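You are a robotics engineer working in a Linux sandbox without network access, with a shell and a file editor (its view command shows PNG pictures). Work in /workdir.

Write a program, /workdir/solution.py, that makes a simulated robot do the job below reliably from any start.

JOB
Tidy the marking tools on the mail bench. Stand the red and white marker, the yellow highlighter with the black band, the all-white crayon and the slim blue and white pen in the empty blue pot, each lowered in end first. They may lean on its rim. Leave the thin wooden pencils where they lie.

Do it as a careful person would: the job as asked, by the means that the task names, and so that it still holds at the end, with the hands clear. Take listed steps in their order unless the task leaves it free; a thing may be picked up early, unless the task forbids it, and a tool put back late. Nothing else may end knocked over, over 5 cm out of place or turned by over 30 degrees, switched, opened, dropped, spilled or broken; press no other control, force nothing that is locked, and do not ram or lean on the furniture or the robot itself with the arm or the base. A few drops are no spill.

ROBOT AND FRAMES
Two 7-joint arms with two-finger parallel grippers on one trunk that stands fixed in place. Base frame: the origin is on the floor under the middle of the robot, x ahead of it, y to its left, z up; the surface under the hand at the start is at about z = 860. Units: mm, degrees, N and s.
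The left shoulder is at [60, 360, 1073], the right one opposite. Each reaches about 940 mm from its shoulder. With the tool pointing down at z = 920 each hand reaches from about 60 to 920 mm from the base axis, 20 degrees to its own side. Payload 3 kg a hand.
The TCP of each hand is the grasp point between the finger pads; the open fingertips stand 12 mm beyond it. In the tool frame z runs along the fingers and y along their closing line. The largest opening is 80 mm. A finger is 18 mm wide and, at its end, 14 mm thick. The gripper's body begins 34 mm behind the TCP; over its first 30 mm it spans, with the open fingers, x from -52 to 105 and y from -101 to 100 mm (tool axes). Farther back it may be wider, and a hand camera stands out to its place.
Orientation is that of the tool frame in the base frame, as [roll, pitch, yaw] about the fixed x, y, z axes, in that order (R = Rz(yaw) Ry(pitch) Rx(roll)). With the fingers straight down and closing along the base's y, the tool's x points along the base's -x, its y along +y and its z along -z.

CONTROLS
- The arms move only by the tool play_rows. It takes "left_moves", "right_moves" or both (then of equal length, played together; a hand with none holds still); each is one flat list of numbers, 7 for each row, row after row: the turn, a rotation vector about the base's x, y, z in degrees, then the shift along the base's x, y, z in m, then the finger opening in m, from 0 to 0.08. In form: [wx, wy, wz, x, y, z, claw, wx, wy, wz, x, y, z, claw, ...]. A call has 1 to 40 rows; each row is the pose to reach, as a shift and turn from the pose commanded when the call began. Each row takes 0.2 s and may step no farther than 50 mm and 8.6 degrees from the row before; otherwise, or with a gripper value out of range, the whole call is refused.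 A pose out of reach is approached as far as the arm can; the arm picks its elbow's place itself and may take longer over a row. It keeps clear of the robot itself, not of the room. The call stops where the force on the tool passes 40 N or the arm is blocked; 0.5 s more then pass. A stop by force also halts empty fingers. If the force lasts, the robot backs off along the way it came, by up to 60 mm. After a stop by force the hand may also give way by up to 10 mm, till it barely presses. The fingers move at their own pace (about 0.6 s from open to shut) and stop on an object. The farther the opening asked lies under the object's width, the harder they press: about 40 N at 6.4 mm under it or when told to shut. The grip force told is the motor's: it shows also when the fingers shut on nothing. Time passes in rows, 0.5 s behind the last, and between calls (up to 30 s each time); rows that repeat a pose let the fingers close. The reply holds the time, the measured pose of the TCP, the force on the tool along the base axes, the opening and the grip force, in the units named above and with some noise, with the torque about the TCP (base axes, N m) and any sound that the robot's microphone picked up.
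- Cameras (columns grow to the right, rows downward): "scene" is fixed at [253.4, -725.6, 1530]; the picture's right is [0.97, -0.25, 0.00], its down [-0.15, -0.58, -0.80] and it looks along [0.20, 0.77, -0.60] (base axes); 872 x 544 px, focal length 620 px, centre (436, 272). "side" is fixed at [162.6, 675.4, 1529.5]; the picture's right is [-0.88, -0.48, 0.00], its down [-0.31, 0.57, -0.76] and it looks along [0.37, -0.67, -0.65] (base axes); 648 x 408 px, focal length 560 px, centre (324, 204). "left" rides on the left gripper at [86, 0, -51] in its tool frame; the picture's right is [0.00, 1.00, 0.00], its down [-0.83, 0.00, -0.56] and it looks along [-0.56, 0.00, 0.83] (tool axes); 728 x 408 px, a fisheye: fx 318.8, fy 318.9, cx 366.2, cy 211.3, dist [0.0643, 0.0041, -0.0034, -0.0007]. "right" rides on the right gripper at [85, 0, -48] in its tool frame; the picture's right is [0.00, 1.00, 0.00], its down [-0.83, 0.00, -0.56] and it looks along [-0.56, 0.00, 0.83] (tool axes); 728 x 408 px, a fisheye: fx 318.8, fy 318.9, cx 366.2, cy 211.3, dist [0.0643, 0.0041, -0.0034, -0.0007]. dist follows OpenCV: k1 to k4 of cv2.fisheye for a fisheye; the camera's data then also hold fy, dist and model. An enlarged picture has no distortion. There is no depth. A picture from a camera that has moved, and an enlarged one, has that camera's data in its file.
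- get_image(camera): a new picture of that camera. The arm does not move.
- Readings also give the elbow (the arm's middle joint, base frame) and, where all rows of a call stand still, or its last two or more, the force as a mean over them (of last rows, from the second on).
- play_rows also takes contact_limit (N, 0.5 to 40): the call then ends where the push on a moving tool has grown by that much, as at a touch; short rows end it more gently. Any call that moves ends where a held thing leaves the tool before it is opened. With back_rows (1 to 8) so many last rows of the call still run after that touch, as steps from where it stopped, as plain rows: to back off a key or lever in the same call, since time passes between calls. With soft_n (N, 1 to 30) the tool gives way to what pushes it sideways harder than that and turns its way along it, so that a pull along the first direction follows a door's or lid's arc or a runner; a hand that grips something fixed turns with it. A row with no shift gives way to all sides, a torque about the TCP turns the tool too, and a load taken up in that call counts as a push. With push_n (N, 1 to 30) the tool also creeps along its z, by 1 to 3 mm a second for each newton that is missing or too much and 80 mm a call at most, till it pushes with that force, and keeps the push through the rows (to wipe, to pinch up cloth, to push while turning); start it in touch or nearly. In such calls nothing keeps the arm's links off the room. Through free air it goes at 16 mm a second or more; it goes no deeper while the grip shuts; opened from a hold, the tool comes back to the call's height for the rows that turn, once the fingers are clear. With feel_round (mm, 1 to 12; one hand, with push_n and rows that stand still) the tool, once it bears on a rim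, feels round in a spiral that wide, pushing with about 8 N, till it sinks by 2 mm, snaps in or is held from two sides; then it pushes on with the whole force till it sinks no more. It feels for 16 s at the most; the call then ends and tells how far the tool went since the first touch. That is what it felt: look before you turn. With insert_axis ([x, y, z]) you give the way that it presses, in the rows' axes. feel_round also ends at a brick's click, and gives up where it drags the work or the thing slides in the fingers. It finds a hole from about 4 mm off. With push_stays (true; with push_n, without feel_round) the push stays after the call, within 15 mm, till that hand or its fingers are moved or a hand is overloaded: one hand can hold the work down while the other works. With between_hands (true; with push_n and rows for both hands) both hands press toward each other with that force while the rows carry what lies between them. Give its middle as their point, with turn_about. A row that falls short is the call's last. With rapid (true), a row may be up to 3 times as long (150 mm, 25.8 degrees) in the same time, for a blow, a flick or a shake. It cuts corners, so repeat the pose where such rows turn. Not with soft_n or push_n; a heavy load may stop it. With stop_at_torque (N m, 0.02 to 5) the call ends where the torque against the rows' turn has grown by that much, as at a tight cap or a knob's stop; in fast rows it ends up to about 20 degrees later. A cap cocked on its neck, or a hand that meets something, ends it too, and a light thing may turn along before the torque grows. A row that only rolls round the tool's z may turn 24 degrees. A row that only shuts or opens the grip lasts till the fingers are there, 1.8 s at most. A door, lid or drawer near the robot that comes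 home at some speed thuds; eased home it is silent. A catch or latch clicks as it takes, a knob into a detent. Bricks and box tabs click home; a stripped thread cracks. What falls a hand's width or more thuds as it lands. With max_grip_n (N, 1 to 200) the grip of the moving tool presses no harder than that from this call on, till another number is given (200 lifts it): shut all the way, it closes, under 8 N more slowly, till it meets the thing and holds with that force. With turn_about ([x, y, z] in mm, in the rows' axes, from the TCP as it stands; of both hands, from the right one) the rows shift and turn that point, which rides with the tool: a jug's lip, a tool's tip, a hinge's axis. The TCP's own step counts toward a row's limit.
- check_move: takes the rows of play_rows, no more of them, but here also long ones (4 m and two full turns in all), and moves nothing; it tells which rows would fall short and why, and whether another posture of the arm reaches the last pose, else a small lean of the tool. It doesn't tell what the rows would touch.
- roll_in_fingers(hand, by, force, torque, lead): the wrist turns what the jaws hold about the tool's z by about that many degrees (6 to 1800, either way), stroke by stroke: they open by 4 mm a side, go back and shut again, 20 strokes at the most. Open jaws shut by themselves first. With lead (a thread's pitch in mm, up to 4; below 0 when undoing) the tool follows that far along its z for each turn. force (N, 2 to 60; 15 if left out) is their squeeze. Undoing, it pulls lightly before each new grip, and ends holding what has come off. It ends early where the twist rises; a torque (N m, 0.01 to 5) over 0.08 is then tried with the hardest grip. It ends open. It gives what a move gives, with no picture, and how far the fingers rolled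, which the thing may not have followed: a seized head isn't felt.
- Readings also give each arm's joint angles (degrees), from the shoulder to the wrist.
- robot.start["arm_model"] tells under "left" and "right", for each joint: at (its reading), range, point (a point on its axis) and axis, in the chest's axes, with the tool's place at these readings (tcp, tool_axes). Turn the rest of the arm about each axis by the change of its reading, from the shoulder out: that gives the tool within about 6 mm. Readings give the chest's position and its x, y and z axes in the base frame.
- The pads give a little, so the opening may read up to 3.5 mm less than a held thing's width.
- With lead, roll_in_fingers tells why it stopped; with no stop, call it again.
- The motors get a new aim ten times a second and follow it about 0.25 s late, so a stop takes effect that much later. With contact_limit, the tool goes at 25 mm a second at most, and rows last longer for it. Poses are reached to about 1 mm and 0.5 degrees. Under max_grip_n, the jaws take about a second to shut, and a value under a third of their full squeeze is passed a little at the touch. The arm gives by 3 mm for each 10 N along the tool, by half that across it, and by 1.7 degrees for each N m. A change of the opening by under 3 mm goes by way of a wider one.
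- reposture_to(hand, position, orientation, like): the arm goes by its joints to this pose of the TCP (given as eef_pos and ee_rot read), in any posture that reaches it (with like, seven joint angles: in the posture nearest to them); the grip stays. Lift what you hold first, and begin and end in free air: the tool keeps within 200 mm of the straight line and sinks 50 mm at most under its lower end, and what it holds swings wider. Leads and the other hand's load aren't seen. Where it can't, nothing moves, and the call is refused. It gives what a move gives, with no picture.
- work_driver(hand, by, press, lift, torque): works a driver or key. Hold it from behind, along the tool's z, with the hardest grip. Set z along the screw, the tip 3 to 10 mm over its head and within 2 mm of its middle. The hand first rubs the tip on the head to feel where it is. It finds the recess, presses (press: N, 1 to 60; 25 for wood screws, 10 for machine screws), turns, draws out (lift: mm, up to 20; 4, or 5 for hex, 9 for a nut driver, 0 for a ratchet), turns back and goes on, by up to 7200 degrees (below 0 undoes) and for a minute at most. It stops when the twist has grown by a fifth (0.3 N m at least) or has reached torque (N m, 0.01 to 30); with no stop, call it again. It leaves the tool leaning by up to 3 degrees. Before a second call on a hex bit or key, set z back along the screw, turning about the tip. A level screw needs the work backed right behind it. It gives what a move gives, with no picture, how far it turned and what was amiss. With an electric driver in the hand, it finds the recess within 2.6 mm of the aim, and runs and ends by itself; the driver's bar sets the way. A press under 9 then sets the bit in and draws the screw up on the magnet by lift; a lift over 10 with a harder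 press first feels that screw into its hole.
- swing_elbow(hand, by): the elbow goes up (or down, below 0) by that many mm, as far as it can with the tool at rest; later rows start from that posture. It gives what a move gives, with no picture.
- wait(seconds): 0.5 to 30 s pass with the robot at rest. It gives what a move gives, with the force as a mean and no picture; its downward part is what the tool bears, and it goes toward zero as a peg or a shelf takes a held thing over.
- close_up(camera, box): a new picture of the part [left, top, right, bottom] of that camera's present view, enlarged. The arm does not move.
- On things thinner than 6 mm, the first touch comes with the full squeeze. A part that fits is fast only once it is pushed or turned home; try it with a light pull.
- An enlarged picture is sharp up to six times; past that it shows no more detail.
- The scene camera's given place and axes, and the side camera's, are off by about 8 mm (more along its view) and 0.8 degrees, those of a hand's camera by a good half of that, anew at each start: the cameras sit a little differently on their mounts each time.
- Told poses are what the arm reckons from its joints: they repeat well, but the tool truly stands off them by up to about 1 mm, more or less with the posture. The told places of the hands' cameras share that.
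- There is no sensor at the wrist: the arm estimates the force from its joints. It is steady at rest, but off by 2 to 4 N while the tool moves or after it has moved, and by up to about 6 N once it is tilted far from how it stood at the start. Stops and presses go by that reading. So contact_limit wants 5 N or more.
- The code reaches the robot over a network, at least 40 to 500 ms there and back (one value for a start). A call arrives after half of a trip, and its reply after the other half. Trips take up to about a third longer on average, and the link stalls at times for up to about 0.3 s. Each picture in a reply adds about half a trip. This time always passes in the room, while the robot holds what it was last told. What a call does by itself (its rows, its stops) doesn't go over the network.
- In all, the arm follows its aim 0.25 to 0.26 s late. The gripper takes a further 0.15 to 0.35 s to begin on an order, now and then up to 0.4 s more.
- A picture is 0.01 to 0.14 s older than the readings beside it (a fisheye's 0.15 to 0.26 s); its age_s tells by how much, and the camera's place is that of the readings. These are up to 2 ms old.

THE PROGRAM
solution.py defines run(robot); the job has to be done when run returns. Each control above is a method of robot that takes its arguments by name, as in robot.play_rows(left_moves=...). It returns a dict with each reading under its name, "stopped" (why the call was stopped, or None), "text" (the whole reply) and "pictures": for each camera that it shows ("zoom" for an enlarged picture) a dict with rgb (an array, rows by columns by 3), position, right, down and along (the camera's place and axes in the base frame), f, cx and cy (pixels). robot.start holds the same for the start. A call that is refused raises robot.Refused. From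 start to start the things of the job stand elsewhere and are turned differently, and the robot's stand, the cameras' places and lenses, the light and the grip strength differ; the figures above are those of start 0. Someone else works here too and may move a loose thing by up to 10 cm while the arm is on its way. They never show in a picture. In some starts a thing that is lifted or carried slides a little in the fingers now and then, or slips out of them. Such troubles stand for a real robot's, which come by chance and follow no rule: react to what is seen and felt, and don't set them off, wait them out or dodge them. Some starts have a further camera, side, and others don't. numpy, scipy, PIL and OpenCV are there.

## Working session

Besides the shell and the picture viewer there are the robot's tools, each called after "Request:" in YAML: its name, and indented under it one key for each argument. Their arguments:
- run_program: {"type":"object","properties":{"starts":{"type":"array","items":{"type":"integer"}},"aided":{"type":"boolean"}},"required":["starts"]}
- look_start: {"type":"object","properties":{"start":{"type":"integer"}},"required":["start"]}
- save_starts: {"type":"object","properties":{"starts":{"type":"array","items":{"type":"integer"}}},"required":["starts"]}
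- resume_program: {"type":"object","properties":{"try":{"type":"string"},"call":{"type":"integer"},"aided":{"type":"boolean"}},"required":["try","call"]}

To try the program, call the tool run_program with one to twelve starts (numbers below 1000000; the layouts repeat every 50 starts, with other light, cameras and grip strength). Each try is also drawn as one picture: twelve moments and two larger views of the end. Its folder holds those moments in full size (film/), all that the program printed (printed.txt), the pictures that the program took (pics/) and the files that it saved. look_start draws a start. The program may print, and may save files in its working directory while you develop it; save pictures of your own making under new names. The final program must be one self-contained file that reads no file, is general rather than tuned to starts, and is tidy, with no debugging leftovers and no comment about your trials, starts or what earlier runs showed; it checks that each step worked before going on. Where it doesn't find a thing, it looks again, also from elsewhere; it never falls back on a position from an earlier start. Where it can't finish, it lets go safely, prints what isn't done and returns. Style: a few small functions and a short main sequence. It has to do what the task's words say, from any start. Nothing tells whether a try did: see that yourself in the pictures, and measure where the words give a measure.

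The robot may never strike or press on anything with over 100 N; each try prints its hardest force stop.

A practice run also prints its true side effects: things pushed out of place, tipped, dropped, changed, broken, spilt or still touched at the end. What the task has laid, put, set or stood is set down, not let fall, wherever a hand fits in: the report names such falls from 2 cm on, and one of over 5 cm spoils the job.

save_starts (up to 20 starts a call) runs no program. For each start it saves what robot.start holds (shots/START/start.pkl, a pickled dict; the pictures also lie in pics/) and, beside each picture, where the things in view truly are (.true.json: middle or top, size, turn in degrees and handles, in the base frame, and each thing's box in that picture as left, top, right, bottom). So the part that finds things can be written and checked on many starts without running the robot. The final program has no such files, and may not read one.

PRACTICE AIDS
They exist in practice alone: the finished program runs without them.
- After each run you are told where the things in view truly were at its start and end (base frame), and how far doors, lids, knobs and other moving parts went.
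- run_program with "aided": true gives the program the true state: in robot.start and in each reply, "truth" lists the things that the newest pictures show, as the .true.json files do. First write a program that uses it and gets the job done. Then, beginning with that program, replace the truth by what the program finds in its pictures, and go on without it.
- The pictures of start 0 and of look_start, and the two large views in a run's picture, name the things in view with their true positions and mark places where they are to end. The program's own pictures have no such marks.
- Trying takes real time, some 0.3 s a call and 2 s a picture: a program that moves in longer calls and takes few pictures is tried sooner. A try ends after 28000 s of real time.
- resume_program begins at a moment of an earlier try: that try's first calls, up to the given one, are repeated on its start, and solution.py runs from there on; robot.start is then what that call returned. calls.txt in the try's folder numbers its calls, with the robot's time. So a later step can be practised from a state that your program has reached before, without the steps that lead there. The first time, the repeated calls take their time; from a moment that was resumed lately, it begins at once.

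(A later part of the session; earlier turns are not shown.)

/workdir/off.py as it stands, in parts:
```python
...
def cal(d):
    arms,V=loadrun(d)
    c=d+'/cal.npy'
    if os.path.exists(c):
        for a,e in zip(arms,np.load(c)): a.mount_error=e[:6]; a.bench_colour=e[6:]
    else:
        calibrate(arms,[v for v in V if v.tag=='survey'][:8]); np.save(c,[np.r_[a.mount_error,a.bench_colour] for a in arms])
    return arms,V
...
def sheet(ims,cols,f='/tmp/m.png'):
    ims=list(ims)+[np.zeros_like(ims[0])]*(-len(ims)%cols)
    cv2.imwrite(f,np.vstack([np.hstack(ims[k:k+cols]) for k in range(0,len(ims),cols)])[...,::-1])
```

```bash
cd /workdir; cut -c1-190 runs/007_start1/trace.txt
```

```text
[27 48s] calibrate [(array([3.6, 6. , 2.2, 0. , 0.4, 0.3]), [4.93, 0.16, 0.27]), (array([ 0.4,  0.4, -0.1,  0.3, -0.1,  0.3]), [4.95, 0.16, 0.31])]
[27 48s]   pot8 0.89 at [ 391.7 -145.7] err [ 0.7 -0.7]
[27 48s]   parcel at [ 550. -330.] err [0. 0.] front err 0
[27 48s]   lying marker 0.54 at [502.3 -39.5 868. ] err [ 0.3 -1.5  0. ]
[27 48s]   lying highlighter 0.43 at [ 372.3 -283.6  867.5] err [ 1.3 -0.6  0.5]
[27 48s]   lying crayon 0.25 at [ 278.4 -131.   867. ] err [-0.6 -3.   0. ]
[27 48s]   lying pen 0.57 at [369.1 166.1 864.5] err [ 0.1 -1.9  0.5]
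[36 86s]   pot3 0.87 at [ 390.5 -145.5] err [-0.5 -0.5]
[37 86s] PLAN marker ('left', 10, 20, array([460., -66., 873., 180., -10.,  32.]), array([ 369., -150.,  979.,  135.,   75.,   56.]))
[39 92s]   pot1 0.85 at [ 389.9 -146.3] err [-1.1 -1.3]
[40 92s]   lying near marker 0.56 at [501.8 -40.8 868. ] err [-0.2 -2.8  0. ]
[42 99s]   lying near marker 0.44 at [500.8 -40.6 868. ] err [-1.2 -2.6  0. ]
[43 103s]       stop: stopped in row 4 (left hand): the force on the tool passed its limit at 40 N (the readings are from after the  []
[43 103s]       move fell short in pick left [459.1 -66.9 874.1 179.9  -9.9  32.5] off [ 0.1  0.2  0.7 -0.1  0.1  0.1] [ 26.1  24.   22.8 119.8 -30.1  39.9 -76.9] w 33.7
[44 103s]   lying near marker 0.32 at [501.1 -41.5 868. ] err [-0.9 -3.5  0. ]
[46 108s]   pick ok w 12.1
[47 108s]   place (array([ 369., -149.,  979.,  135.,   75.,   56.]), 'room 12.7', 'gap 7.3')
[50 113s]   held marker 0.33 at [ 353.3 -163.  1078.4] err [ 0.3 -4.   2.4] [-0.6 -0.2  4.  -0.4]
[50 113s]   pot1 0.73 at [ 390.  -146.6] err [-1.  -1.6]
[51 113s]   place (array([ 376., -147.,  980.,  157.,   72.,   34.]), 'room 14.2', 'gap 7.3')
[53 123s]       stop: stopped in row 4 (left hand): the force on the tool changed by as much as was asked; the commanded pose now li []
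[53 123s]       move fell short in lower_in left [ 374.9 -147.5  984.3  156.4   71.5   33.1] off [-2.3 -0.8 11.8 -0.8 -0.1 -0.8] [  22.8   18.9   20.7  122.4   82.3   65.5 -145.2] w 12.1
[54 123s]   pot1 0.59 at [ 389.5 -146.6] err [-1.5 -1.6]
[57 129s]   lower ok
[66 151s]   pot3 0.62 at [ 390.6 -146.4] err [-0.4 -1.4]
[66 151s]   standing marker 0.27 at [ 378.5 -159.9  932.7] err [-0.5 -0.9  0.7] [ -0.   -3.9 -15.4 -16.    3.    1. ]
[66 151s] tidy marker ok
[67 151s] PLAN highlighter ('right', 45, 20, array([ 355., -330.,  875.,  180.,  -45.,   69.]), array([ 412., -146.,  980.,  177.,   51.,  298.]))
[70 162s]   pot1 0.62 at [ 392.6 -145.8] err [ 1.6 -0.8]
[71 162s]   lying near highlighter 0.56 at [ 371.6 -283.3  867.5] err [ 0.6 -0.3  0.5]
[73 169s]   lying near highlighter 0.53 at [ 371.1 -284.   867.5] err [ 0.1 -1.   0.5]
[75 173s]   lying near highlighter 0.42 at [ 370.4 -284.3  867.5] err [-0.6 -1.3  0.5]
[77 177s]   pick ok w 11.6
[78 177s]   place (array([ 412., -146.,  980.,  177.,   51.,  298.]), 'room 10.3', 'gap 6.6')
[82 186s]   held highlighter 0.35 at [ 417.8 -151.4 1078.7] err [ 1.8 -3.4 -0.3] [ 1.2  0.9 -0.  -3. ]
[82 186s]   pot1 0.62 at [ 392.5 -145.7] err [ 1.5 -0.7]
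[83 186s]   place (array([ 412., -146.,  981.,  177.,   54.,  296.]), 'room 12.1', 'gap 6.6')
[85 195s]       stop: stopped in row 4 (right hand): the force on the tool changed by as much as was asked; the commanded pose now l []
[85 195s]       move fell short in lower_in right [ 411.8 -145.8  980.8  177.1   53.9  295.9] off [ 0.5 -0.6  8.1  0.1 -0.1 -0.2] [   4.6   -4.1    6.9  143.3   53.7   73.9 -137.8] w 11.4
[86 195s]   pot1 0.54 at [ 392.6 -145. ] err [ 1.6 -0. ]
[89 201s]   lower ok
[98 221s]   pot3 0.57 at [ 390.5 -145.4] err [-0.5 -0.4]
[98 221s]   standing marker 0.25 at [ 379.3 -159.2  933.1] err [ 0.3 -0.2  1.1] [  2.4  -5.2 -14.6 -16.    3.6   1. ]
[98 221s]   standing highlighter 0.35 at [ 400.8 -152.5  927.9] err [-0.2 -0.5 -0.1] [  0.8  22.6  13.9 -18.1   4.   -1. ]
[98 221s] tidy highlighter ok
[99 221s] PLAN crayon ('left', 45, 13, array([276., -85., 875., 180., -45., 273.]), array([ 385., -127.,  967.,  192.,   43.,  108.]))
[102 232s]   pot1 0.48 at [ 390.2 -145.5] err [-0.8 -0.5]
[103 232s]   lying near crayon 0.38 at [ 278.4 -131.8  867. ] err [-0.6 -3.8  0. ]
[105 239s]   lying near crayon 0.31 at [ 277.5 -128.1  867. ] err [-1.5 -0.1  0. ]
[107 244s]   lying near crayon 0.27 at [ 278.5 -126.8  867. ] err [-0.5  1.2  0. ]
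[109 248s]   pick ok w 12.3
[110 248s]   place (array([ 386., -127.,  968.,  192.,   43.,  108.]), 'room 6.6', 'gap 3.5')
[114 255s]   held crayon 0.15 at [ 403.1 -136.6 1070.5] err [ 0.1 -1.6  0.5] [-0.2  0.  -0.5  1.2]
[114 255s]   pot1 0.49 at [ 389.4 -145.6] err [-1.6 -0.6]
[115 255s]   place (array([ 385., -128.,  967.,  191.,   40.,  115.]), 'room 5.4', 'gap 3.5')
[117 265s]       stop: stopped in row 4 (left hand): the force on the tool changed by as much as was asked; the commanded pose now li []
[117 265s]       move fell short in lower_in left [ 385.2 -126.9  968.7  191.    40.1  115.8] off [ 1.9  0.6  9.2  0.2 -0.2  0.4] [-46.1 -37.   98.  132.3 102.8  45.  -85.5] w 12.3
[118 265s]   pot1 0.29 at [ 389.2 -142.7] err [-1.8  2.3]
[121 271s]   lower ok
[131 294s]   pot3 0.49 at [ 391.1 -146.1] err [ 0.1 -1.1]
[131 294s]   standing marker 0.21 at [ 384.3 -163.5  931.3] err [ 0.3 -1.5  0.3] [  3.7  -3.7  -9.7 -21.3   2.    1. ]
[131 294s]   standing highlighter 0.23 at [ 402.1 -153.8  926.9] err [ 1.1 -1.8 -1.1] [  1.7  21.   14.6 -18.7   2.6  -1. ]
[131 294s]   standing crayon 0.23 at [ 383.2 -142.1  920.4] err [ 0.2  0.9 -0.6] [-20.5  16.1  -1.   -2.6   1.6  -1. ]
[131 294s] tidy crayon ok
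[132 294s] PLAN pen ('left', 45, 20, array([414., 145., 875., 180., -45., 155.]), array([ 362., -132.,  978.,  174.,   52.,   96.]))
[134 304s]   pot1 0.51 at [ 390.1 -145. ] err [-0.9 -0. ]
[135 304s]   lying near pen 0.6 at [368.9 166.5 864.5] err [-0.1 -1.5  0.5]
[137 311s]   lying near pen 0.52 at [369.3 166.8 864.5] err [ 0.3 -1.2  0.5]
[139 315s]   lying near pen 0.48 at [370.7 166.8 864.5] err [ 1.7 -1.2  0.5]
[141 320s]   pick ok w 6.5
[142 320s]   place (array([ 362., -132.,  979.,  174.,   52.,   96.]), 'room 11.4', 'gap 3.7')
[145 324s]   held pen 0.41 at [ 356.  -132.6 1079.8] err [ 0.  -2.6  0.8] [-1.8  0.   2.1  0. ]
[145 324s]   pot1 0.39 at [ 389.7 -143.1] err [-1.3  1.9]
[146 324s]   place (array([ 362., -129.,  979.,  173.,   52.,   91.]), 'room 12.5', 'gap 3.7')
[148 333s]       stop: stopped in row 4 (left hand): the force on the tool changed by as much as was asked; the commanded pose now li []
[148 333s]       move fell short in lower_in left [ 361.8 -129.4  980.9  172.9   52.    90.6] off [-1.1  0.8 10.  -0.5 -0.  -0.2] [  36.7    5.7   23.8  132.   116.8   16.  -137.6] w 6.5
[149 333s]   pot1 0.4 at [ 389.9 -144. ] err [-1.1  1. ]
[152 339s]   lower ok
[162 363s]   pot3 0.37 at [ 391.  -146.3] err [-0.  -1.3]
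[162 363s]   standing marker 0.21 at [ 383.3 -164.8  931.4] err [-0.7 -2.8  0.4] [  0.5  -6.5 -10.  -21.9   1.4   1. ]
[162 363s]   standing highlighter 0.21 at [ 402.7 -155.8  926.1] err [ 1.7 -3.8 -1.9] [  3.3  16.4  15.  -19.6   0.3  -1. ]
[162 363s]   standing crayon 0.17 at [ 385.3 -140.9  919.9] err [ 1.3  1.1 -1.1] [-16.3  19.    0.2  -2.1   1.   -1. ]
[162 363s]   standing pen 0.24 at [ 366.1 -144.8  932. ] err [-0.9 -1.8  1. ] [-20.   -9.1 -26.1   4.3   1.5   1. ]
[162 363s] tidy pen ok
[162 363s] END cpu 44
```

```bash
cd /workdir; grep -v -E "pot1|lying near|parcel|pot8|  lying " runs/007_start6/trace.txt | cut -c1-170
```

```text
[27 55s] calibrate [(array([-2. ,  2.2, -8.4, -0.3,  0.1, -0.1]), [4.69, 0.15, 0.27]), (array([-0.8, -0.1, -1.8, -0.1, -0.1,  0.2]), [4.95, 0.19, 0.3])]
[36 98s]   pot3 0.89 at [479.7 -41.5] err [-1.3 -0.5]
[37 98s] PLAN marker ('right', 45, 20, array([326.,  54., 875., 180., -45., 349.]), array([461., -58., 979., 194.,  45., 290.]))
[44 121s]   pick FAILED w 33.8
[48 131s] tidy marker FAILED
[84 227s]   pot3 0.87 at [479.7 -41.6] err [-1.3 -0.6]
[85 227s] PLAN marker ('right', 45, 20, array([281., 103., 875., 180., -45., 349.]), array([461., -58., 979., 194.,  45., 290.]))
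[94 256s]   pick ok w 12.2
[95 256s]   place (array([458., -58., 978., 194.,  48., 270.]), 'room 10.0', 'gap 7.3')
[98 262s]   held marker 0.38 at [ 443.   -54.2 1077.4] err [0.  1.8 1.4] [0.  0.4 1.1 0.6]
[99 262s]   place (array([459., -59., 979., 194.,  45., 281.]), 'room 10.9', 'gap 7.3')
[101 273s]       stop: stopped in row 4 (right hand): the force on the tool changed by as much as was asked; the commanded pose now l []
[101 273s]       move fell short in lower_in right [458.7 -59.3 981.6 194.4  45.4 281.1] off [-2.1 -0.4 10.  -0.  -0.1  0. ] [  15.8   -6.    16.1  145.8   83.8   35.4 -1
[105 280s]   lower ok
[114 304s]   pot3 0.73 at [479.6 -41.9] err [-1.4 -0.9]
[114 304s]   standing marker 0.29 at [462.2 -50.7 932.4] err [-0.8 -1.7  1.4] [ -5.3  -8.2 -20.7  -9.1   2.1   1. ]
[114 304s] tidy marker ok
[115 304s] PLAN highlighter ('right', 45, 20, array([ 361., -492.,  875.,  180.,  -45.,   74.]), array([493., -61., 980., 181.,  51., 261.]))
[125 333s]   pick ok w 11.5
[126 333s]   place (array([493., -62., 980., 181.,  51., 261.]), 'room 7.6', 'gap 7.5')
[130 342s]   held highlighter 0.36 at [ 492.8  -63.4 1080. ] err [-0.2  1.6 -0. ] [ 0.1  0.7  1.6 -0.1]
[131 342s]   place (array([493., -63., 981., 181.,  51., 262.]), 'room 8.0', 'gap 7.5')
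[133 352s]       stop: stopped in row 4 (right hand): the force on the tool changed by as much as was asked; the commanded pose now l []
[133 352s]       move fell short in lower_in right [493.2 -62.6 981.5 181.1  51.4 261.8] off [-0.  -0.6  8.8  0.1 -0.   0.3] [  28.7   -1.3   -0.7  141.3   86.6   38.4 -1
[137 360s]   lower ok
[146 384s]   pot3 0.67 at [479.7 -41.7] err [-1.3 -0.7]
[146 384s]   standing marker 0.23 at [461.9 -49.9 932.4] err [-1.1 -0.9  1.4] [ -6.   -6.2 -20.9  -8.7   1.9   1. ]
[146 384s]   standing highlighter 0.31 at [496.  -43.1 931.8] err [-2.  -0.1  0.8] [15.6 -0.1 16.5 -1.7  0.3 -1. ]
[146 384s] tidy highlighter ok
[147 384s] PLAN crayon ('left', 20, 12, array([498., 158., 874., 180., -20., 162.]), array([478., -16., 969., 180.,  70., 100.]))
[156 410s]       stop: stopped in row 7 (left hand): the held thing left the tool; the commanded pose is now the measured one []
[156 410s]       move fell short in pick left [ 500.5  158.5 1074.7  180.   -19.6  162.3] off [-1.2 -0.3 -0.3  0.   0.4  0.1] [-11.5   1.2  35.5 114.2   1.5  84.4   6. ] 
[156 410s]   pick FAILED w 0.0
[160 418s] tidy crayon FAILED
[196 512s]   pot3 0.66 at [479.5 -41.8] err [-1.5 -0.8]
[196 512s]   standing marker 0.23 at [461.7 -50.2 932.2] err [-1.3 -1.2  1.2] [ -6.   -7.  -21.   -8.7   1.7   1. ]
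[196 512s]   standing highlighter 0.31 at [495.9 -43.2 931.7] err [-2.1 -0.2  0.7] [15.8 -0.1 16.5 -1.7  0.2 -1. ]
[197 512s] PLAN crayon ('left', 20, 12, array([511., 143., 874., 180., -20., 157.]), array([478., -16., 969., 180.,  70., 100.]))
[206 538s]   pick ok w 13.2
[207 538s]   place (array([478., -15., 970., 180.,  70., 100.]), 'room 6.1', 'gap 7.5')
[210 543s]   held crayon 0.19 at [ 480.1  -23.9 1069.9] err [ 0.1  0.1 -0.1] [ 0.3  0.   2.1 -1.3]
[211 543s]   place (array([478., -13., 971., 180.,  71., 101.]), 'room 6.7', 'gap 7.5')
[213 554s]       stop: stopped in row 4 (left hand): the force on the tool changed by as much as was asked; the commanded pose now li []
[213 554s]       move fell short in lower_in left [476.9 -12.7 970.2 179.3  71.2 100.4] off [-0.6  0.3  7.5 -0.7  0.1 -0.6] [  22.2    6.2   10.1  139.6  117.1   49.9 -14
[217 561s]   lower ok
[227 586s]   pot3 0.6 at [480.3 -41.7] err [-0.7 -0.7]
[227 586s]   standing marker 0.26 at [463.1 -50.9 932.2] err [ 0.1 -1.9  1.2] [ -4.6  -9.  -20.7  -9.3   1.9   1. ]
[227 586s]   standing highlighter 0.3 at [496.9 -43.8 931.4] err [-1.1 -0.8  0.4] [16.1 -2.  16.6 -2.1 -0.1 -1. ]
[227 586s]   standing crayon 0.13 at [478.1 -25.3 921.4] err [-1.9 -1.3  0.4] [-3.9 15.7 -1.5 16.7 -0.1  1. ]
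[227 586s] tidy crayon ok
[228 586s] PLAN pen ('left', 45, 12, array([435., 416., 875., 180., -45., 212.]), array([452., -19., 988., 178.,  48., 118.]))
[237 616s]   pick ok w 6.5
[238 616s]   place (array([452., -19., 988., 178.,  48., 118.]), 'room 4.0', 'gap 3.5')
[241 621s]   held pen 0.42 at [ 453.3  -26.6 1080.7] err [-0.7  0.4  1.7] [ 0.8 -0.8 -0.4  1.5]
[242 621s]   place (array([452., -20., 989., 178.,  46., 117.]), 'room 3.4', 'gap 3.5')
[244 628s]       stop: stopped in row 2 (left hand): the force on the tool changed by as much as was asked; the commanded pose now li []
[244 628s]       move fell short in lower_in left [ 448.5  -17.  1076.2  178.    45.9  117. ] off [-4.2  3.  95.7  0.2 -0.2 -0.1] [ 35.8 -11.1  13.6 142.1  72.8  10.1 -80
[245 630s]   lower FAILED
[257 662s]   pot3 0.64 at [479.7 -41.5] err [-1.3 -0.5]
[257 662s]   standing marker 0.24 at [461.7 -49.7 932.4] err [-1.3 -0.7  1.4] [ -6.1  -6.4 -21.1  -8.7   2.    1. ]
[257 662s]   standing highlighter 0.3 at [495.8 -42.5 931.6] err [-2.2  0.5  0.6] [15.2  0.6 16.3 -1.4  0.2 -1. ]
[257 662s]   standing crayon 0.21 at [478.  -24.4 921.3] err [-2.  -0.4  0.3] [-2.5 16.9 -1.3 17.2 -0.2  1. ]
[258 662s]   place (array([483., -57., 989., 176.,  37.,  38.]), 'room 0.8', 'gap 7.3')
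[261 669s]   held pen 0.4 at [ 461.1  -68.4 1078.2] err [-1.9 -1.4  1.2] [-1.7  0.6  3.4  0.4]
[262 669s]   place (array([485., -55., 991., 177.,  37.,  35.]), 'room 1.0', 'gap 7.3')
[264 680s]       stop: stopped in row 4 (left hand): the force on the tool changed by as much as was asked; the commanded pose now li []
[264 680s]       move fell short in lower_in left [485.  -55.6 992.4 176.6  36.6  35.3] off [-1.4 -0.6  9.4 -0.1  0.   0. ] [  24.7   18.4   10.9  108.3   35.1   67.7 -12
[268 687s]   lower ok
[277 710s]   pot3 0.52 at [480.3 -42. ] err [-0.7 -1. ]
[277 710s]   standing marker 0.25 at [462.7 -50.8 932.3] err [-0.3 -1.8  1.3] [ -5.2  -8.5 -20.8  -8.8   1.9   1. ]
[277 710s]   standing highlighter 0.27 at [497.  -43.9 931.3] err [-1.  -0.9  0.3] [16.4 -1.7 16.8 -2.  -0.2 -1. ]
[277 710s]   standing crayon 0.14 at [477.4 -23.9 921.6] err [-2.6  0.1  0.6] [-5.4 18.9 -1.6 17.6  0.1  1. ]
[277 710s]   standing pen 0.16 at [469.8 -62.7 930.5] err [-1.2 -1.7  0.5] [  8.1 -17.6 -16.  -21.6   1.7   1. ]
[277 710s] tidy pen ok
[277 710s] END cpu 99
```

```bash
cd /workdir; grep -v -E "parcel|stop: stopped in row . \(.*as much" runs/007_start8/trace.txt | cut -c1-150
```

```text
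[27 48s] calibrate [(array([ 5.8,  3.9, 10.8,  0.1, -0.1, -0.1]), [4.78, 0.21, 0.35]), (array([ 1.4,  0. , -3.8,  0.1,  0.1, -0.3]), [4.92, 0.2, 0.37]
[27 48s]   pot8 0.94 at [ 532.8 -109.1] err [-0.2 -0.1]
[27 48s]   lying marker 0.51 at [ 358.1 -179.4  868. ] err [-0.9 -0.4  0. ]
[27 48s]   lying highlighter 0.53 at [ 475.2 -438.8  867.5] err [ 1.2 -0.8  0.5]
[27 48s]   lying crayon 0.38 at [507.6 184.4 867. ] err [-1.4 -1.6  0. ]
[27 48s]   lying pen 0.55 at [369.9 314.5 864.5] err [-1.1 -0.5  0.5]
[36 88s]   pot3 0.88 at [ 532.3 -108.9] err [-0.7  0.1]
[37 88s]       check: left hand would fall short: row 6, 7 (row 6: the arm would meet the other arm; short by 86.0 mm and 0.0 degrees; another posture
[38 88s]       check: left hand would fall short: row 6, 7 (row 6: the arm would meet the other arm; short by 86.0 mm and 0.0 degrees; another posture
[39 88s]       check: left hand would fall short: row 6, 7 (row 6: the arm would meet the other arm; short by 86.0 mm and 0.0 degrees; another posture
[40 88s]       check: left hand would fall short: row 6, 7 (row 6: the arm would meet the other arm; short by 86.0 mm and 0.0 degrees; another posture
[41 88s]       check: left hand would fall short: row 6, 7 (row 6: the arm would meet the other arm; short by 86.0 mm and 0.0 degrees; another posture
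[42 88s]       check: left hand would fall short: row 6, 7 (row 6: the arm would meet the other arm; short by 99.0 mm and 0.0 degrees; another posture
[43 88s]       check: left hand would fall short: row 6, 7 (row 6: the arm would meet the other arm; short by 99.0 mm and 0.0 degrees; another posture
[44 88s]       check: left hand would fall short: row 6, 7 (row 6: the arm would meet the other arm; short by 99.0 mm and 0.0 degrees; another posture
[45 88s] PLAN marker ('left', 37, 20, array([ 315., -204.,  875.,  180.,  -37.,   30.]), array([ 511., -112.,  979.,  163.,   51.,   87.]))
[47 100s]   pot1 0.9 at [ 531.5 -109.4] err [-1.5 -0.4]
[48 100s]   lying near marker 0.59 at [ 358.3 -180.1  868. ] err [-0.7 -1.1  0. ]
[50 107s]   lying near marker 0.49 at [ 358.2 -180.9  868. ] err [-0.8 -1.9  0. ]
[52 112s]   lying near marker 0.42 at [ 357.6 -181.   868. ] err [-1.4 -2.   0. ]
[54 116s]   pick ok w 12.3
[55 116s]   place (array([ 511., -112.,  980.,  163.,   51.,   87.]), 'room 11.1', 'gap 7.3')
[58 121s]   held marker 0.36 at [ 493.6 -122.4 1077.6] err [-0.4 -0.4  1.6] [ 0.  -0.3  0.3 -0.1]
[58 121s]   pot1 0.79 at [ 531.6 -109.2] err [-1.4 -0.2]
[59 121s]   place (array([ 512., -111.,  980.,  165.,   49.,   75.]), 'room 11.4', 'gap 7.3')
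[61 130s]       move fell short in lower_in left [ 511.6 -112.2  983.3  164.6   49.4   74.5] off [-2.  -1.1 10.9 -0.1  0.  -0.4] [-25.6  46.6  70.5 12
[62 130s]   pot1 0.57 at [ 531.1 -109.8] err [-1.9 -0.8]
[65 136s]   lower ok
[74 158s]   pot3 0.76 at [ 531.7 -109.5] err [-1.3 -0.5]
[74 158s]   standing marker 0.29 at [ 513.6 -114.5  931.7] err [-0.4 -0.5  0.7] [ -3.7  -6.6 -22.2  -4.6   1.8   1. ]
[74 158s] tidy marker ok
[75 158s] PLAN highlighter ('right', 45, 20, array([ 452., -395.,  875.,  180.,  -45.,  297.]), array([ 550., -128.,  980.,  187.,   49.,  305.]))
[77 164s]   pot1 0.69 at [ 532.2 -109.2] err [-0.8 -0.2]
[78 164s]   lying near highlighter 0.53 at [ 474.1 -438.   867.5] err [ 0.1 -0.   0.5]
[80 171s]   lying near highlighter 0.48 at [ 471.9 -437.2  867.5] err [-2.1  0.8  0.5]
[82 176s]   lying near highlighter 0.43 at [ 472.8 -437.9  867.5] err [-1.2  0.1  0.5]
[84 180s]   pick ok w 11.5
[85 180s]   place (array([ 550., -128.,  980.,  187.,   49.,  305.]), 'room 11.2', 'gap 7.5')
[86 182s]       stop: stopped in row 8 (right hand): the held thing left the tool; the commanded pose is now the measured one []
[86 182s]       move fell short in stand right [ 489.6 -289.1 1096.8  182.7   -6.3  300.6] off [ -56.4 -145.4  -32.3   -4.   -55.3   -4.3] [   6.8  -2
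[93 192s] tidy highlighter FAILED
[120 240s]   pot8 0.84 at [ 531.9 -109. ] err [-1.1 -0. ]
[120 240s]   lying marker 0.0 NONE [798.4 539.9  81.8]
[120 240s]   lying highlighter 0.5 at [ 468.1 -389.5  867.5] err [ 1.1 -0.5  0.5]
[120 240s]   lying crayon 0.38 at [507.7 183.9 867. ] err [-1.3 -2.1  0. ]
[120 240s]   lying pen 0.59 at [369.7 314.7 864.5] err [-1.3 -0.3  0.5]
[129 278s]   pot3 0.73 at [ 532.4 -109.2] err [-0.6 -0.2]
[129 278s]   standing marker 0.29 at [ 513.8 -113.5  932. ] err [-0.2  0.5  1. ] [ -4.6  -5.5 -22.4  -4.    2.    1. ]
[130 278s] PLAN highlighter ('right', 45, 20, array([ 473., -439.,  875.,  180.,  -45.,   95.]), array([ 544., -121.,  978.,  174.,   55.,  255.]))
[133 288s]   pot1 0.69 at [ 532.6 -108.9] err [-0.4  0.1]
[134 288s]   lying near highlighter 0.56 at [ 468.4 -389.6  867.5] err [ 1.4 -0.6  0.5]
[136 295s]   lying near highlighter 0.46 at [ 468.4 -389.2  867.5] err [ 1.4 -0.2  0.5]
[138 300s]   lying near highlighter 0.42 at [ 468.  -390.6  867.5] err [ 1.  -1.6  0.5]
[140 304s]   pick ok w 11.5
[141 304s]   place (array([ 551., -128.,  981.,  187.,   49.,  305.]), 'room 11.5', 'gap 7.5')
[145 312s]   held highlighter 0.36 at [ 543.6 -131.1 1079.3] err [-0.4  1.9  0.3] [-0.2 -0.   1.8  0.2]
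[145 312s]   pot1 0.68 at [ 532.4 -108.4] err [-0.6  0.6]
[146 312s]   place (array([ 552., -129.,  982.,  187.,   49.,  310.]), 'room 15.5', 'gap 7.5')
[148 322s]       move fell short in lower_in right [ 553.  -128.7  982.7  187.4   48.4  310.6] off [ 0.6 -0.8  8.9  0.2 -0.2  0.3] [  11.6   15.5   -0
[149 322s]   pot1 0.55 at [ 532.3 -108.4] err [-0.7  0.6]
[152 328s]   lower ok
[161 349s]   pot3 0.63 at [ 532.  -108.9] err [-1.   0.1]
[161 349s]   standing marker 0.22 at [ 513.7 -112.3  931.3] err [-1.3  1.7  0.3] [ -3.8  -2.3 -22.4  -3.7   1.4   1. ]
[161 349s]   standing highlighter 0.21 at [ 551.2 -109.4  933.6] err [-1.8  1.6  2.6] [19.4  1.1 19.1 -1.   2.1  1. ]
[161 349s] tidy highlighter ok
[162 349s] PLAN crayon ('left', 45, 12, array([486., 142., 875., 180., -45.,  62.]), array([531., -83., 969., 180.,  45., 100.]))
[164 357s]   pot1 0.54 at [ 531.  -109.8] err [-2.  -0.8]
[165 357s]   lying near crayon 0.42 at [506.9 185.  867. ] err [-2.1 -1.   0. ]
[167 364s]   lying near crayon 0.34 at [506.  185.1 867. ] err [-3.  -0.9  0. ]
[169 368s]   lying near crayon 0.16 at [506.2 185.  867. ] err [-2.8 -1.   0. ]
[171 372s]   pick ok w 12.4
[172 372s]   place (array([531., -82., 970., 180.,  45., 100.]), 'room 4.2', 'gap 6.4')
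[175 376s]   held crayon 0.19 at [ 531.6  -87.6 1069. ] err [-1.4  2.4 -0. ] [ 3.6 -0.2 -0.6 -0.1]
[175 376s]   pot1 0.58 at [ 531.2 -109.6] err [-1.8 -0.6]
[176 376s]   place (array([531., -85., 972., 180.,  45., 100.]), 'room 5.5', 'gap 6.4')
[178 385s]       move fell short in lower_in left [531.9 -84.9 972.2 179.9  45.   99.7] off [ 0.7  0.4  8.1 -0.1 -0.3  0. ] [ -0.2  22.   46.  121.7  
[179 385s]   pot1 0.39 at [ 531.2 -109.8] err [-1.8 -0.8]
[182 392s]   lower ok
[191 414s]   pot3 0.61 at [ 531.6 -109.2] err [-1.4 -0.2]
[191 414s]   standing marker 0.29 at [ 513.1 -113.9  931.3] err [-1.9  0.1  0.3] [ -4.1  -4.8 -22.6  -4.7   1.4   1. ]
[191 414s]   standing highlighter 0.21 at [ 552.3 -110.9  931.7] err [-0.7  0.1  0.7] [21.2 -2.8 20.6 -1.4  0.2  1. ]
[191 414s]   standing crayon 0.14 at [531.  -92.5 922.3] err [-1.  -0.5  1.3] [-1.2 16.3 -0.4 16.9  0.8 -1. ]
[191 414s] tidy crayon ok
[192 414s]       check: right hand would fall short: row 6, 7, 8, 9 (row 6: the arm would meet the other arm; short by 89.0 mm and 0.0 degrees; anothe
[193 414s] PLAN pen ('left', 45, 12, array([427., 309., 875., 180., -45., 174.]), array([ 535., -124.,  989.,  176.,   39.,   37.]))
[195 423s]   pot1 0.51 at [ 531.3 -109.1] err [-1.7 -0.1]
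[196 423s]   lying near pen 0.64 at [370.1 315.  864.5] err [-0.9 -0.   0.5]
[198 430s]   lying near pen 0.59 at [370.3 315.1 864.5] err [-0.7  0.1  0.5]
[200 435s]   lying near pen -0.13 NONE [359.6 326.8 161.8]
[200 435s]   pick FAILED w 27.0
[204 443s] tidy pen FAILED
[231 491s]   pot8 0.53 at [ 532.1 -109. ] err [-0.9  0. ]
[231 491s]   lying marker -0.05 NONE [819.1 636.1 245.8]
[231 491s]   lying highlighter 0.1 NONE [298.3 627.5 269.6]
[231 491s]   lying crayon 0.13 NONE [385.9 535.8 184.1]
[231 491s]   lying pen 0.61 at [391.5 242.5 864.5] err [-0.5 -0.5  0.5]
[240 529s]   pot3 0.59 at [ 532. -109.] err [-1.  0.]
[240 529s]   standing marker 0.23 at [ 513.9 -113.4  931.3] err [-1.1  0.6  0.3] [ -3.   -4.  -22.4  -4.5   1.6   1. ]
[240 529s]   standing highlighter 0.19 at [ 551.7 -109.7  932.3] err [-1.3  1.3  1.3] [20.  -0.3 19.6 -0.8  0.8  1. ]
[240 529s]   standing crayon 0.23 at [531.4 -90.9 922.5] err [-0.6  1.1  1.5] [-0.6 18.7 -0.7 17.8  1.  -1. ]
[241 529s]       check: right hand would fall short: row 6, 7 (row 6: the arm would meet the other arm; short by 81.0 mm and 0.0 degrees; another post
[242 529s]       check: right hand would fall short: row 6, 7 (row 6: the arm would meet the other arm; short by 95.0 mm and 0.0 degrees; another post
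[243 529s]       check: right hand would fall short: row 6, 7 (row 6: the arm would meet the other arm; short by 81.0 mm and 0.0 degrees; another post
[244 529s]       check: right hand would fall short: row 6, 7 (row 6: the arm would meet the other arm; short by 95.0 mm and 0.0 degrees; another post
[245 529s]       check: right hand would fall short: row 6, 7 (row 6: the arm would meet the other arm; short by 81.0 mm and 0.0 degrees; another post
[246 529s] PLAN pen ('left', 45, 12, array([449., 237., 875., 180., -45., 174.]), array([ 535., -124.,  989.,  176.,   39.,   37.]))
[248 540s]   pot1 0.51 at [ 531.5 -109.1] err [-1.5 -0.1]
[249 540s]   lying near pen 0.64 at [392.1 242.6 864.5] err [ 0.1 -0.4  0.5]
[251 547s]   lying near pen 0.57 at [391.9 242.6 864.5] err [-0.1 -0.4  0.5]
[253 551s]   lying near pen 0.52 at [391.8 242.8 864.5] err [-0.2 -0.2  0.5]
[255 555s]       stop: stopped in row 7 (left hand): the held thing left the tool; the commanded pose is now the measured one []
[255 555s]       move fell short in pick left [ 449.   236.9 1075.3  180.   -44.5  174.7] off [ 0.  -0.1  0.3  0.   0.4  0. ] [-16.6   5.2  31.6 112.1
[255 555s]   pick FAILED w 0.0
[259 563s] tidy pen FAILED
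[286 611s]   pot8 0.59 at [ 532.4 -108.7] err [-0.6  0.3]
[286 611s]   lying marker -0.02 NONE [ 849.3 -497.1  153.7]
[286 611s]   lying highlighter 0.11 NONE [298.8 691.8 268.9]
[286 611s]   lying crayon 0.14 NONE [ 725.6 -476.7  179.2]
[286 611s]   lying pen 0.62 at [434.7 263.4 864.5] err [-1.3 -0.6  0.5]
[295 649s]   pot3 0.57 at [ 532.1 -109. ] err [-0.9 -0. ]
[295 649s]   standing marker 0.22 at [ 513.5 -112.9  931.2] err [-1.5  1.1  0.2] [ -4.3  -2.8 -22.8  -4.1   1.2   1. ]
[295 649s]   standing highlighter 0.19 at [ 551.5 -109.6  933.6] err [-1.5  1.4  2.6] [19.9  1.2 19.3 -1.   2.1  1. ]
[295 649s]   standing crayon 0.23 at [531.2 -91.3 922.8] err [-0.8  0.7  1.8] [-1.2 17.7 -0.8 17.7  1.3 -1. ]
[296 649s] PLAN pen ('right', 45, 20, array([386., 273., 875., 180., -45., 349.]), array([ 527., -141.,  980.,  189.,   48.,  267.]))
[299 660s]   pot1 0.51 at [ 532.2 -107.9] err [-0.8  1.1]
[300 660s]   lying near pen 0.48 at [434.7 262.8 864.5] err [-1.3 -1.2  0.5]
[302 667s]   lying near pen 0.5 at [433.8 262.9 864.5] err [-2.2 -1.1  0.5]
[304 671s]   lying near pen 0.45 at [433.7 263.3 864.5] err [-2.3 -0.7  0.5]
[306 676s]       stop: stopped in row 9 (right hand): the held thing left the tool; the commanded pose is now the measured one ['heard: thud']
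[306 676s]       move fell short in pick right [ 385.4  272.2 1074.8  180.   -45.   349.5] off [ 0.4  0.  -0.2  0.   0.   0. ] [ 39.8  34.   44.3  85.
[306 676s]   pick FAILED w 0.0
[311 686s] tidy pen FAILED
[338 734s]   pot8 0.53 at [ 531.9 -108.9] err [-1.1  0.1]
[338 734s]   lying marker -0.01 NONE [ 889.  -687.7  167.3]
[338 734s]   lying highlighter 0.1 NONE [296.  628.6 271.3]
[338 734s]   lying crayon 0.15 at [332.9 579.7 867. ] err [-199.1  671.7  -54. ]
[338 734s]   lying pen 0.59 at [435.5 262.  864.5] err [-0.5 -0.   0.5]
[347 772s]   pot3 0.59 at [ 532.1 -108.9] err [-0.9  0.1]
[347 772s]   standing marker 0.22 at [ 513.6 -112.8  931.4] err [-1.4  1.2  0.4] [ -3.9  -3.2 -22.7  -4.2   1.6   1. ]
[347 772s]   standing highlighter 0.19 at [ 551.8 -109.2  931.7] err [-1.2  1.8  0.7] [19.6  0.8 19.7 -0.7  0.2  1. ]
[348 772s] PLAN crayon ('left', 45, 12, array([330., 627., 875., 180., -45., 273.]), array([531., -83., 969., 180.,  45., 100.]))
[351 782s]   pot1 0.52 at [ 531.4 -109. ] err [-1.6 -0. ]
[352 782s]   lying near crayon 0.09 NONE [330.6 584.9 -85.7]
[352 782s]   pick FAILED w 31.6
[357 794s] tidy crayon FAILED
[384 842s]   pot8 0.53 at [ 532.3 -108.7] err [-0.7  0.3]
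[384 842s]   lying marker -0.05 NONE [ 566.  -734.7  117.7]
[384 842s]   lying highlighter 0.1 NONE [298.7 649.7 269.4]
[384 842s]   lying crayon 0.14 NONE [619.5 395.9   0.8]
[384 842s]   lying pen 0.61 at [435.1 261.8 864.5] err [-0.9 -0.2  0.5]
[393 878s]   pot3 0.57 at [ 532.2 -109.1] err [-0.8 -0.1]
[393 878s]   standing marker 0.22 at [ 513.6 -112.8  931.1] err [-1.4  1.2  0.1] [ -4.   -2.3 -22.8  -4.1   1.2   1. ]
[393 878s]   standing highlighter 0.19 at [ 551.7 -109.1  931.7] err [-1.3  1.9  0.7] [19.2  1.2 19.6 -0.4  0.2  1. ]
[393 878s]   standing crayon 0.23 at [531.2 -91.2 922.8] err [-0.8  0.8  1.8] [-1.1 18.2 -1.  17.8  1.3 -1. ]
[394 878s] PLAN pen ('right', 45, 20, array([386., 271., 875., 180., -45., 349.]), array([ 527., -141.,  980.,  189.,   48.,  267.]))
[397 889s]   pot1 0.5 at [ 532.2 -107.5] err [-0.8  1.5]
[398 889s]   lying near pen 0.5 at [435.  261.3 864.5] err [-1.  -0.7  0.5]
[400 896s]   lying near pen 0.5 at [434.6 261.3 864.5] err [-1.4 -0.7  0.5]
[402 901s]   lying near pen 0.46 at [434.3 261.4 864.5] err [-1.7 -0.6  0.5]
[404 905s]   pick ok w 6.5
[405 905s]   place (array([ 527., -141.,  980.,  189.,   48.,  267.]), 'room 5.8', 'gap 8.0')
[408 910s]   held pen 0.5 at [ 517.2 -130.1 1079.7] err [0.2 1.9 0.7] [-1.2  1.3  2.1  1.9]
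[408 910s]   pot1 0.47 at [ 532.4 -108. ] err [-0.6  1. ]
[409 910s]   place (array([ 528., -144.,  981.,  189.,   45.,  274.]), 'room 9.4', 'gap 8.0')
[411 919s]       move fell short in lower_in right [ 528.4 -144.1  982.1  189.4   45.2  273.5] off [-0.4 -0.7  9.5 -0.   0.3 -0.1] [  -8.5   -1.7   25
[412 919s]   pot1 0.41 at [ 532.2 -107.4] err [-0.8  1.6]
[415 925s]   lower ok
[424 946s]   pot3 0.58 at [ 532. -109.] err [-1. -0.]
[424 946s]   standing marker 0.18 at [ 514.8 -113.5  931.3] err [0.8 0.5 0.3] [ -0.8  -4.8 -21.9  -4.3   1.8   1. ]
[424 946s]   standing highlighter 0.19 at [ 551.3 -108.8  931.5] err [-1.7  2.2  0.5] [18.8  1.7 19.4 -0.2 -0.   1. ]
[424 946s]   standing crayon 0.21 at [530.2 -92.5 922.2] err [-1.8 -0.5  1.2] [-3.1 15.4 -1.2 17.1  0.7 -1. ]
[424 946s]   standing pen 0.16 at [ 519.2 -128.2  929.1] err [-1.8 -1.2  0.1] [  6.6 -21.4 -19.  -18.5   0.5   1. ]
[424 946s] tidy pen ok
[424 946s] END cpu 157
```

```bash
cd /workdir; sed -n 40,47p runs/007_start1/calls.txt | cut -c1-900; ls runs/007_start1 runs/007_start1/pics | head -40
```

```text
40 92.6 s get_image
41 99.2 s play_rows
42 99.3 s get_image
43 103.2 s play_rows
44 103.3 s get_image
45 105.1 s play_rows
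46 107.5 s play_rows
47 108.0 s check_move
runs/007_start1:
cal.npy
calls.txt
film
film.png
log.json
pics
printed.txt
solution.py
trace.txt

runs/007_start1/pics:
000_left.json
000_left.png
000_right.json
000_right.png
000_scene.json
000_scene.png
000_side.json
000_side.png
006_left.json
006_left.png
009_left.json
009_left.png
013_left.json
013_left.png
015_left.json
015_left.png
022_right.json
022_right.png
024_right.json
024_right.png
028_right.json
028_right.png
030_right.json
030_right.png
037_zoom.json
037_zoom.png
039_zoom.json
039_zoom.png
```

View /workdir/runs/007_start8/film.png

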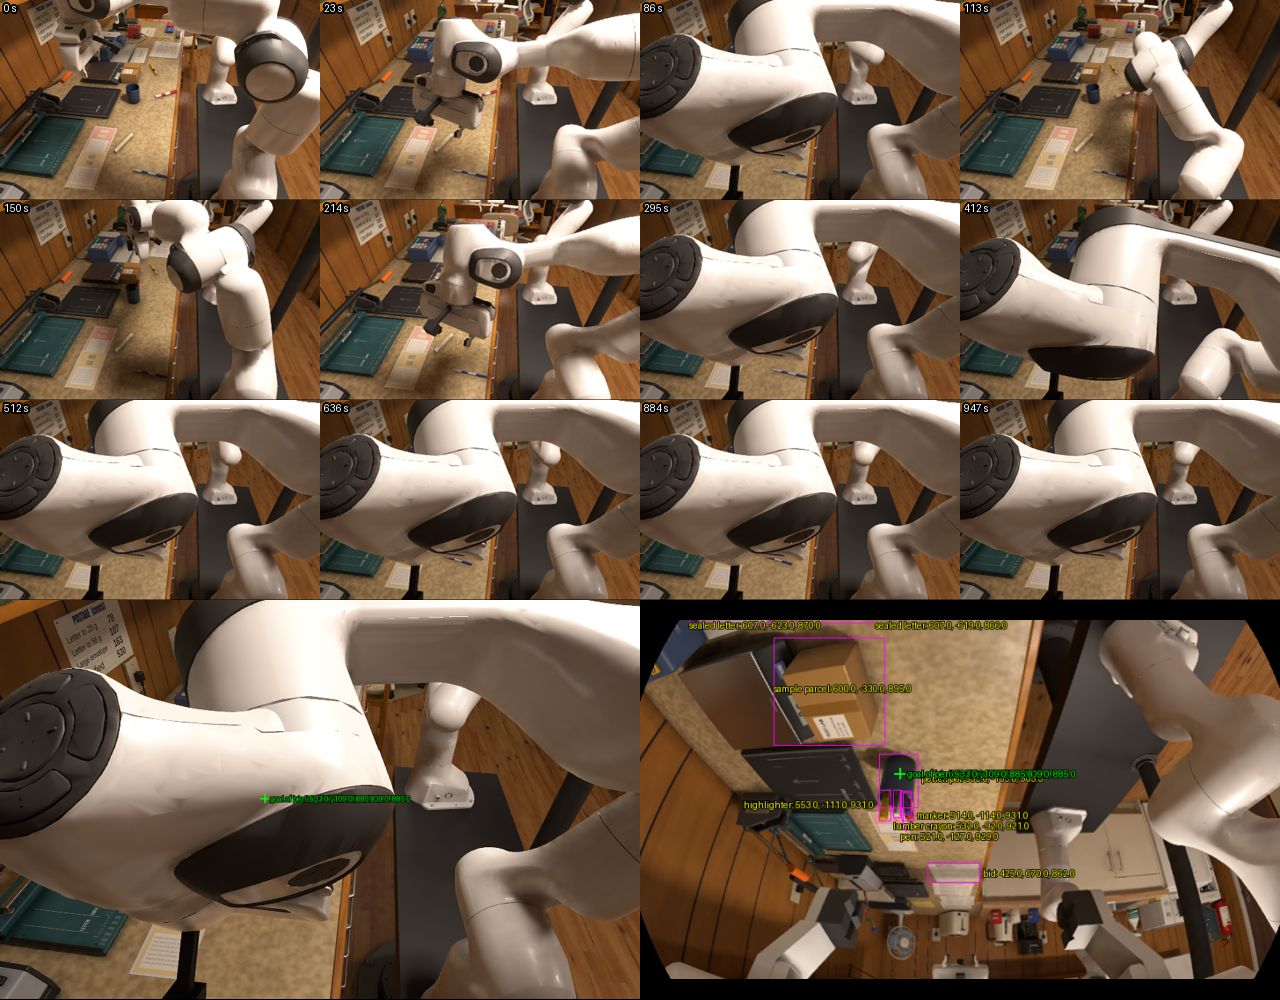

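```bash
cd /workdir; cat > t15.py <<'E'
from off import *
ims=[]
for d,ns in (('runs/007_start1',(44,)),('runs/007_start8',(167,169,352))):
    arms,V=cal(d)
    for v in V:
        if v.log['n'] in ns: ims.append(v.picture['rgb'])
sheet(ims,2)
E
python3 t15.py
```

```text
(no output)
```

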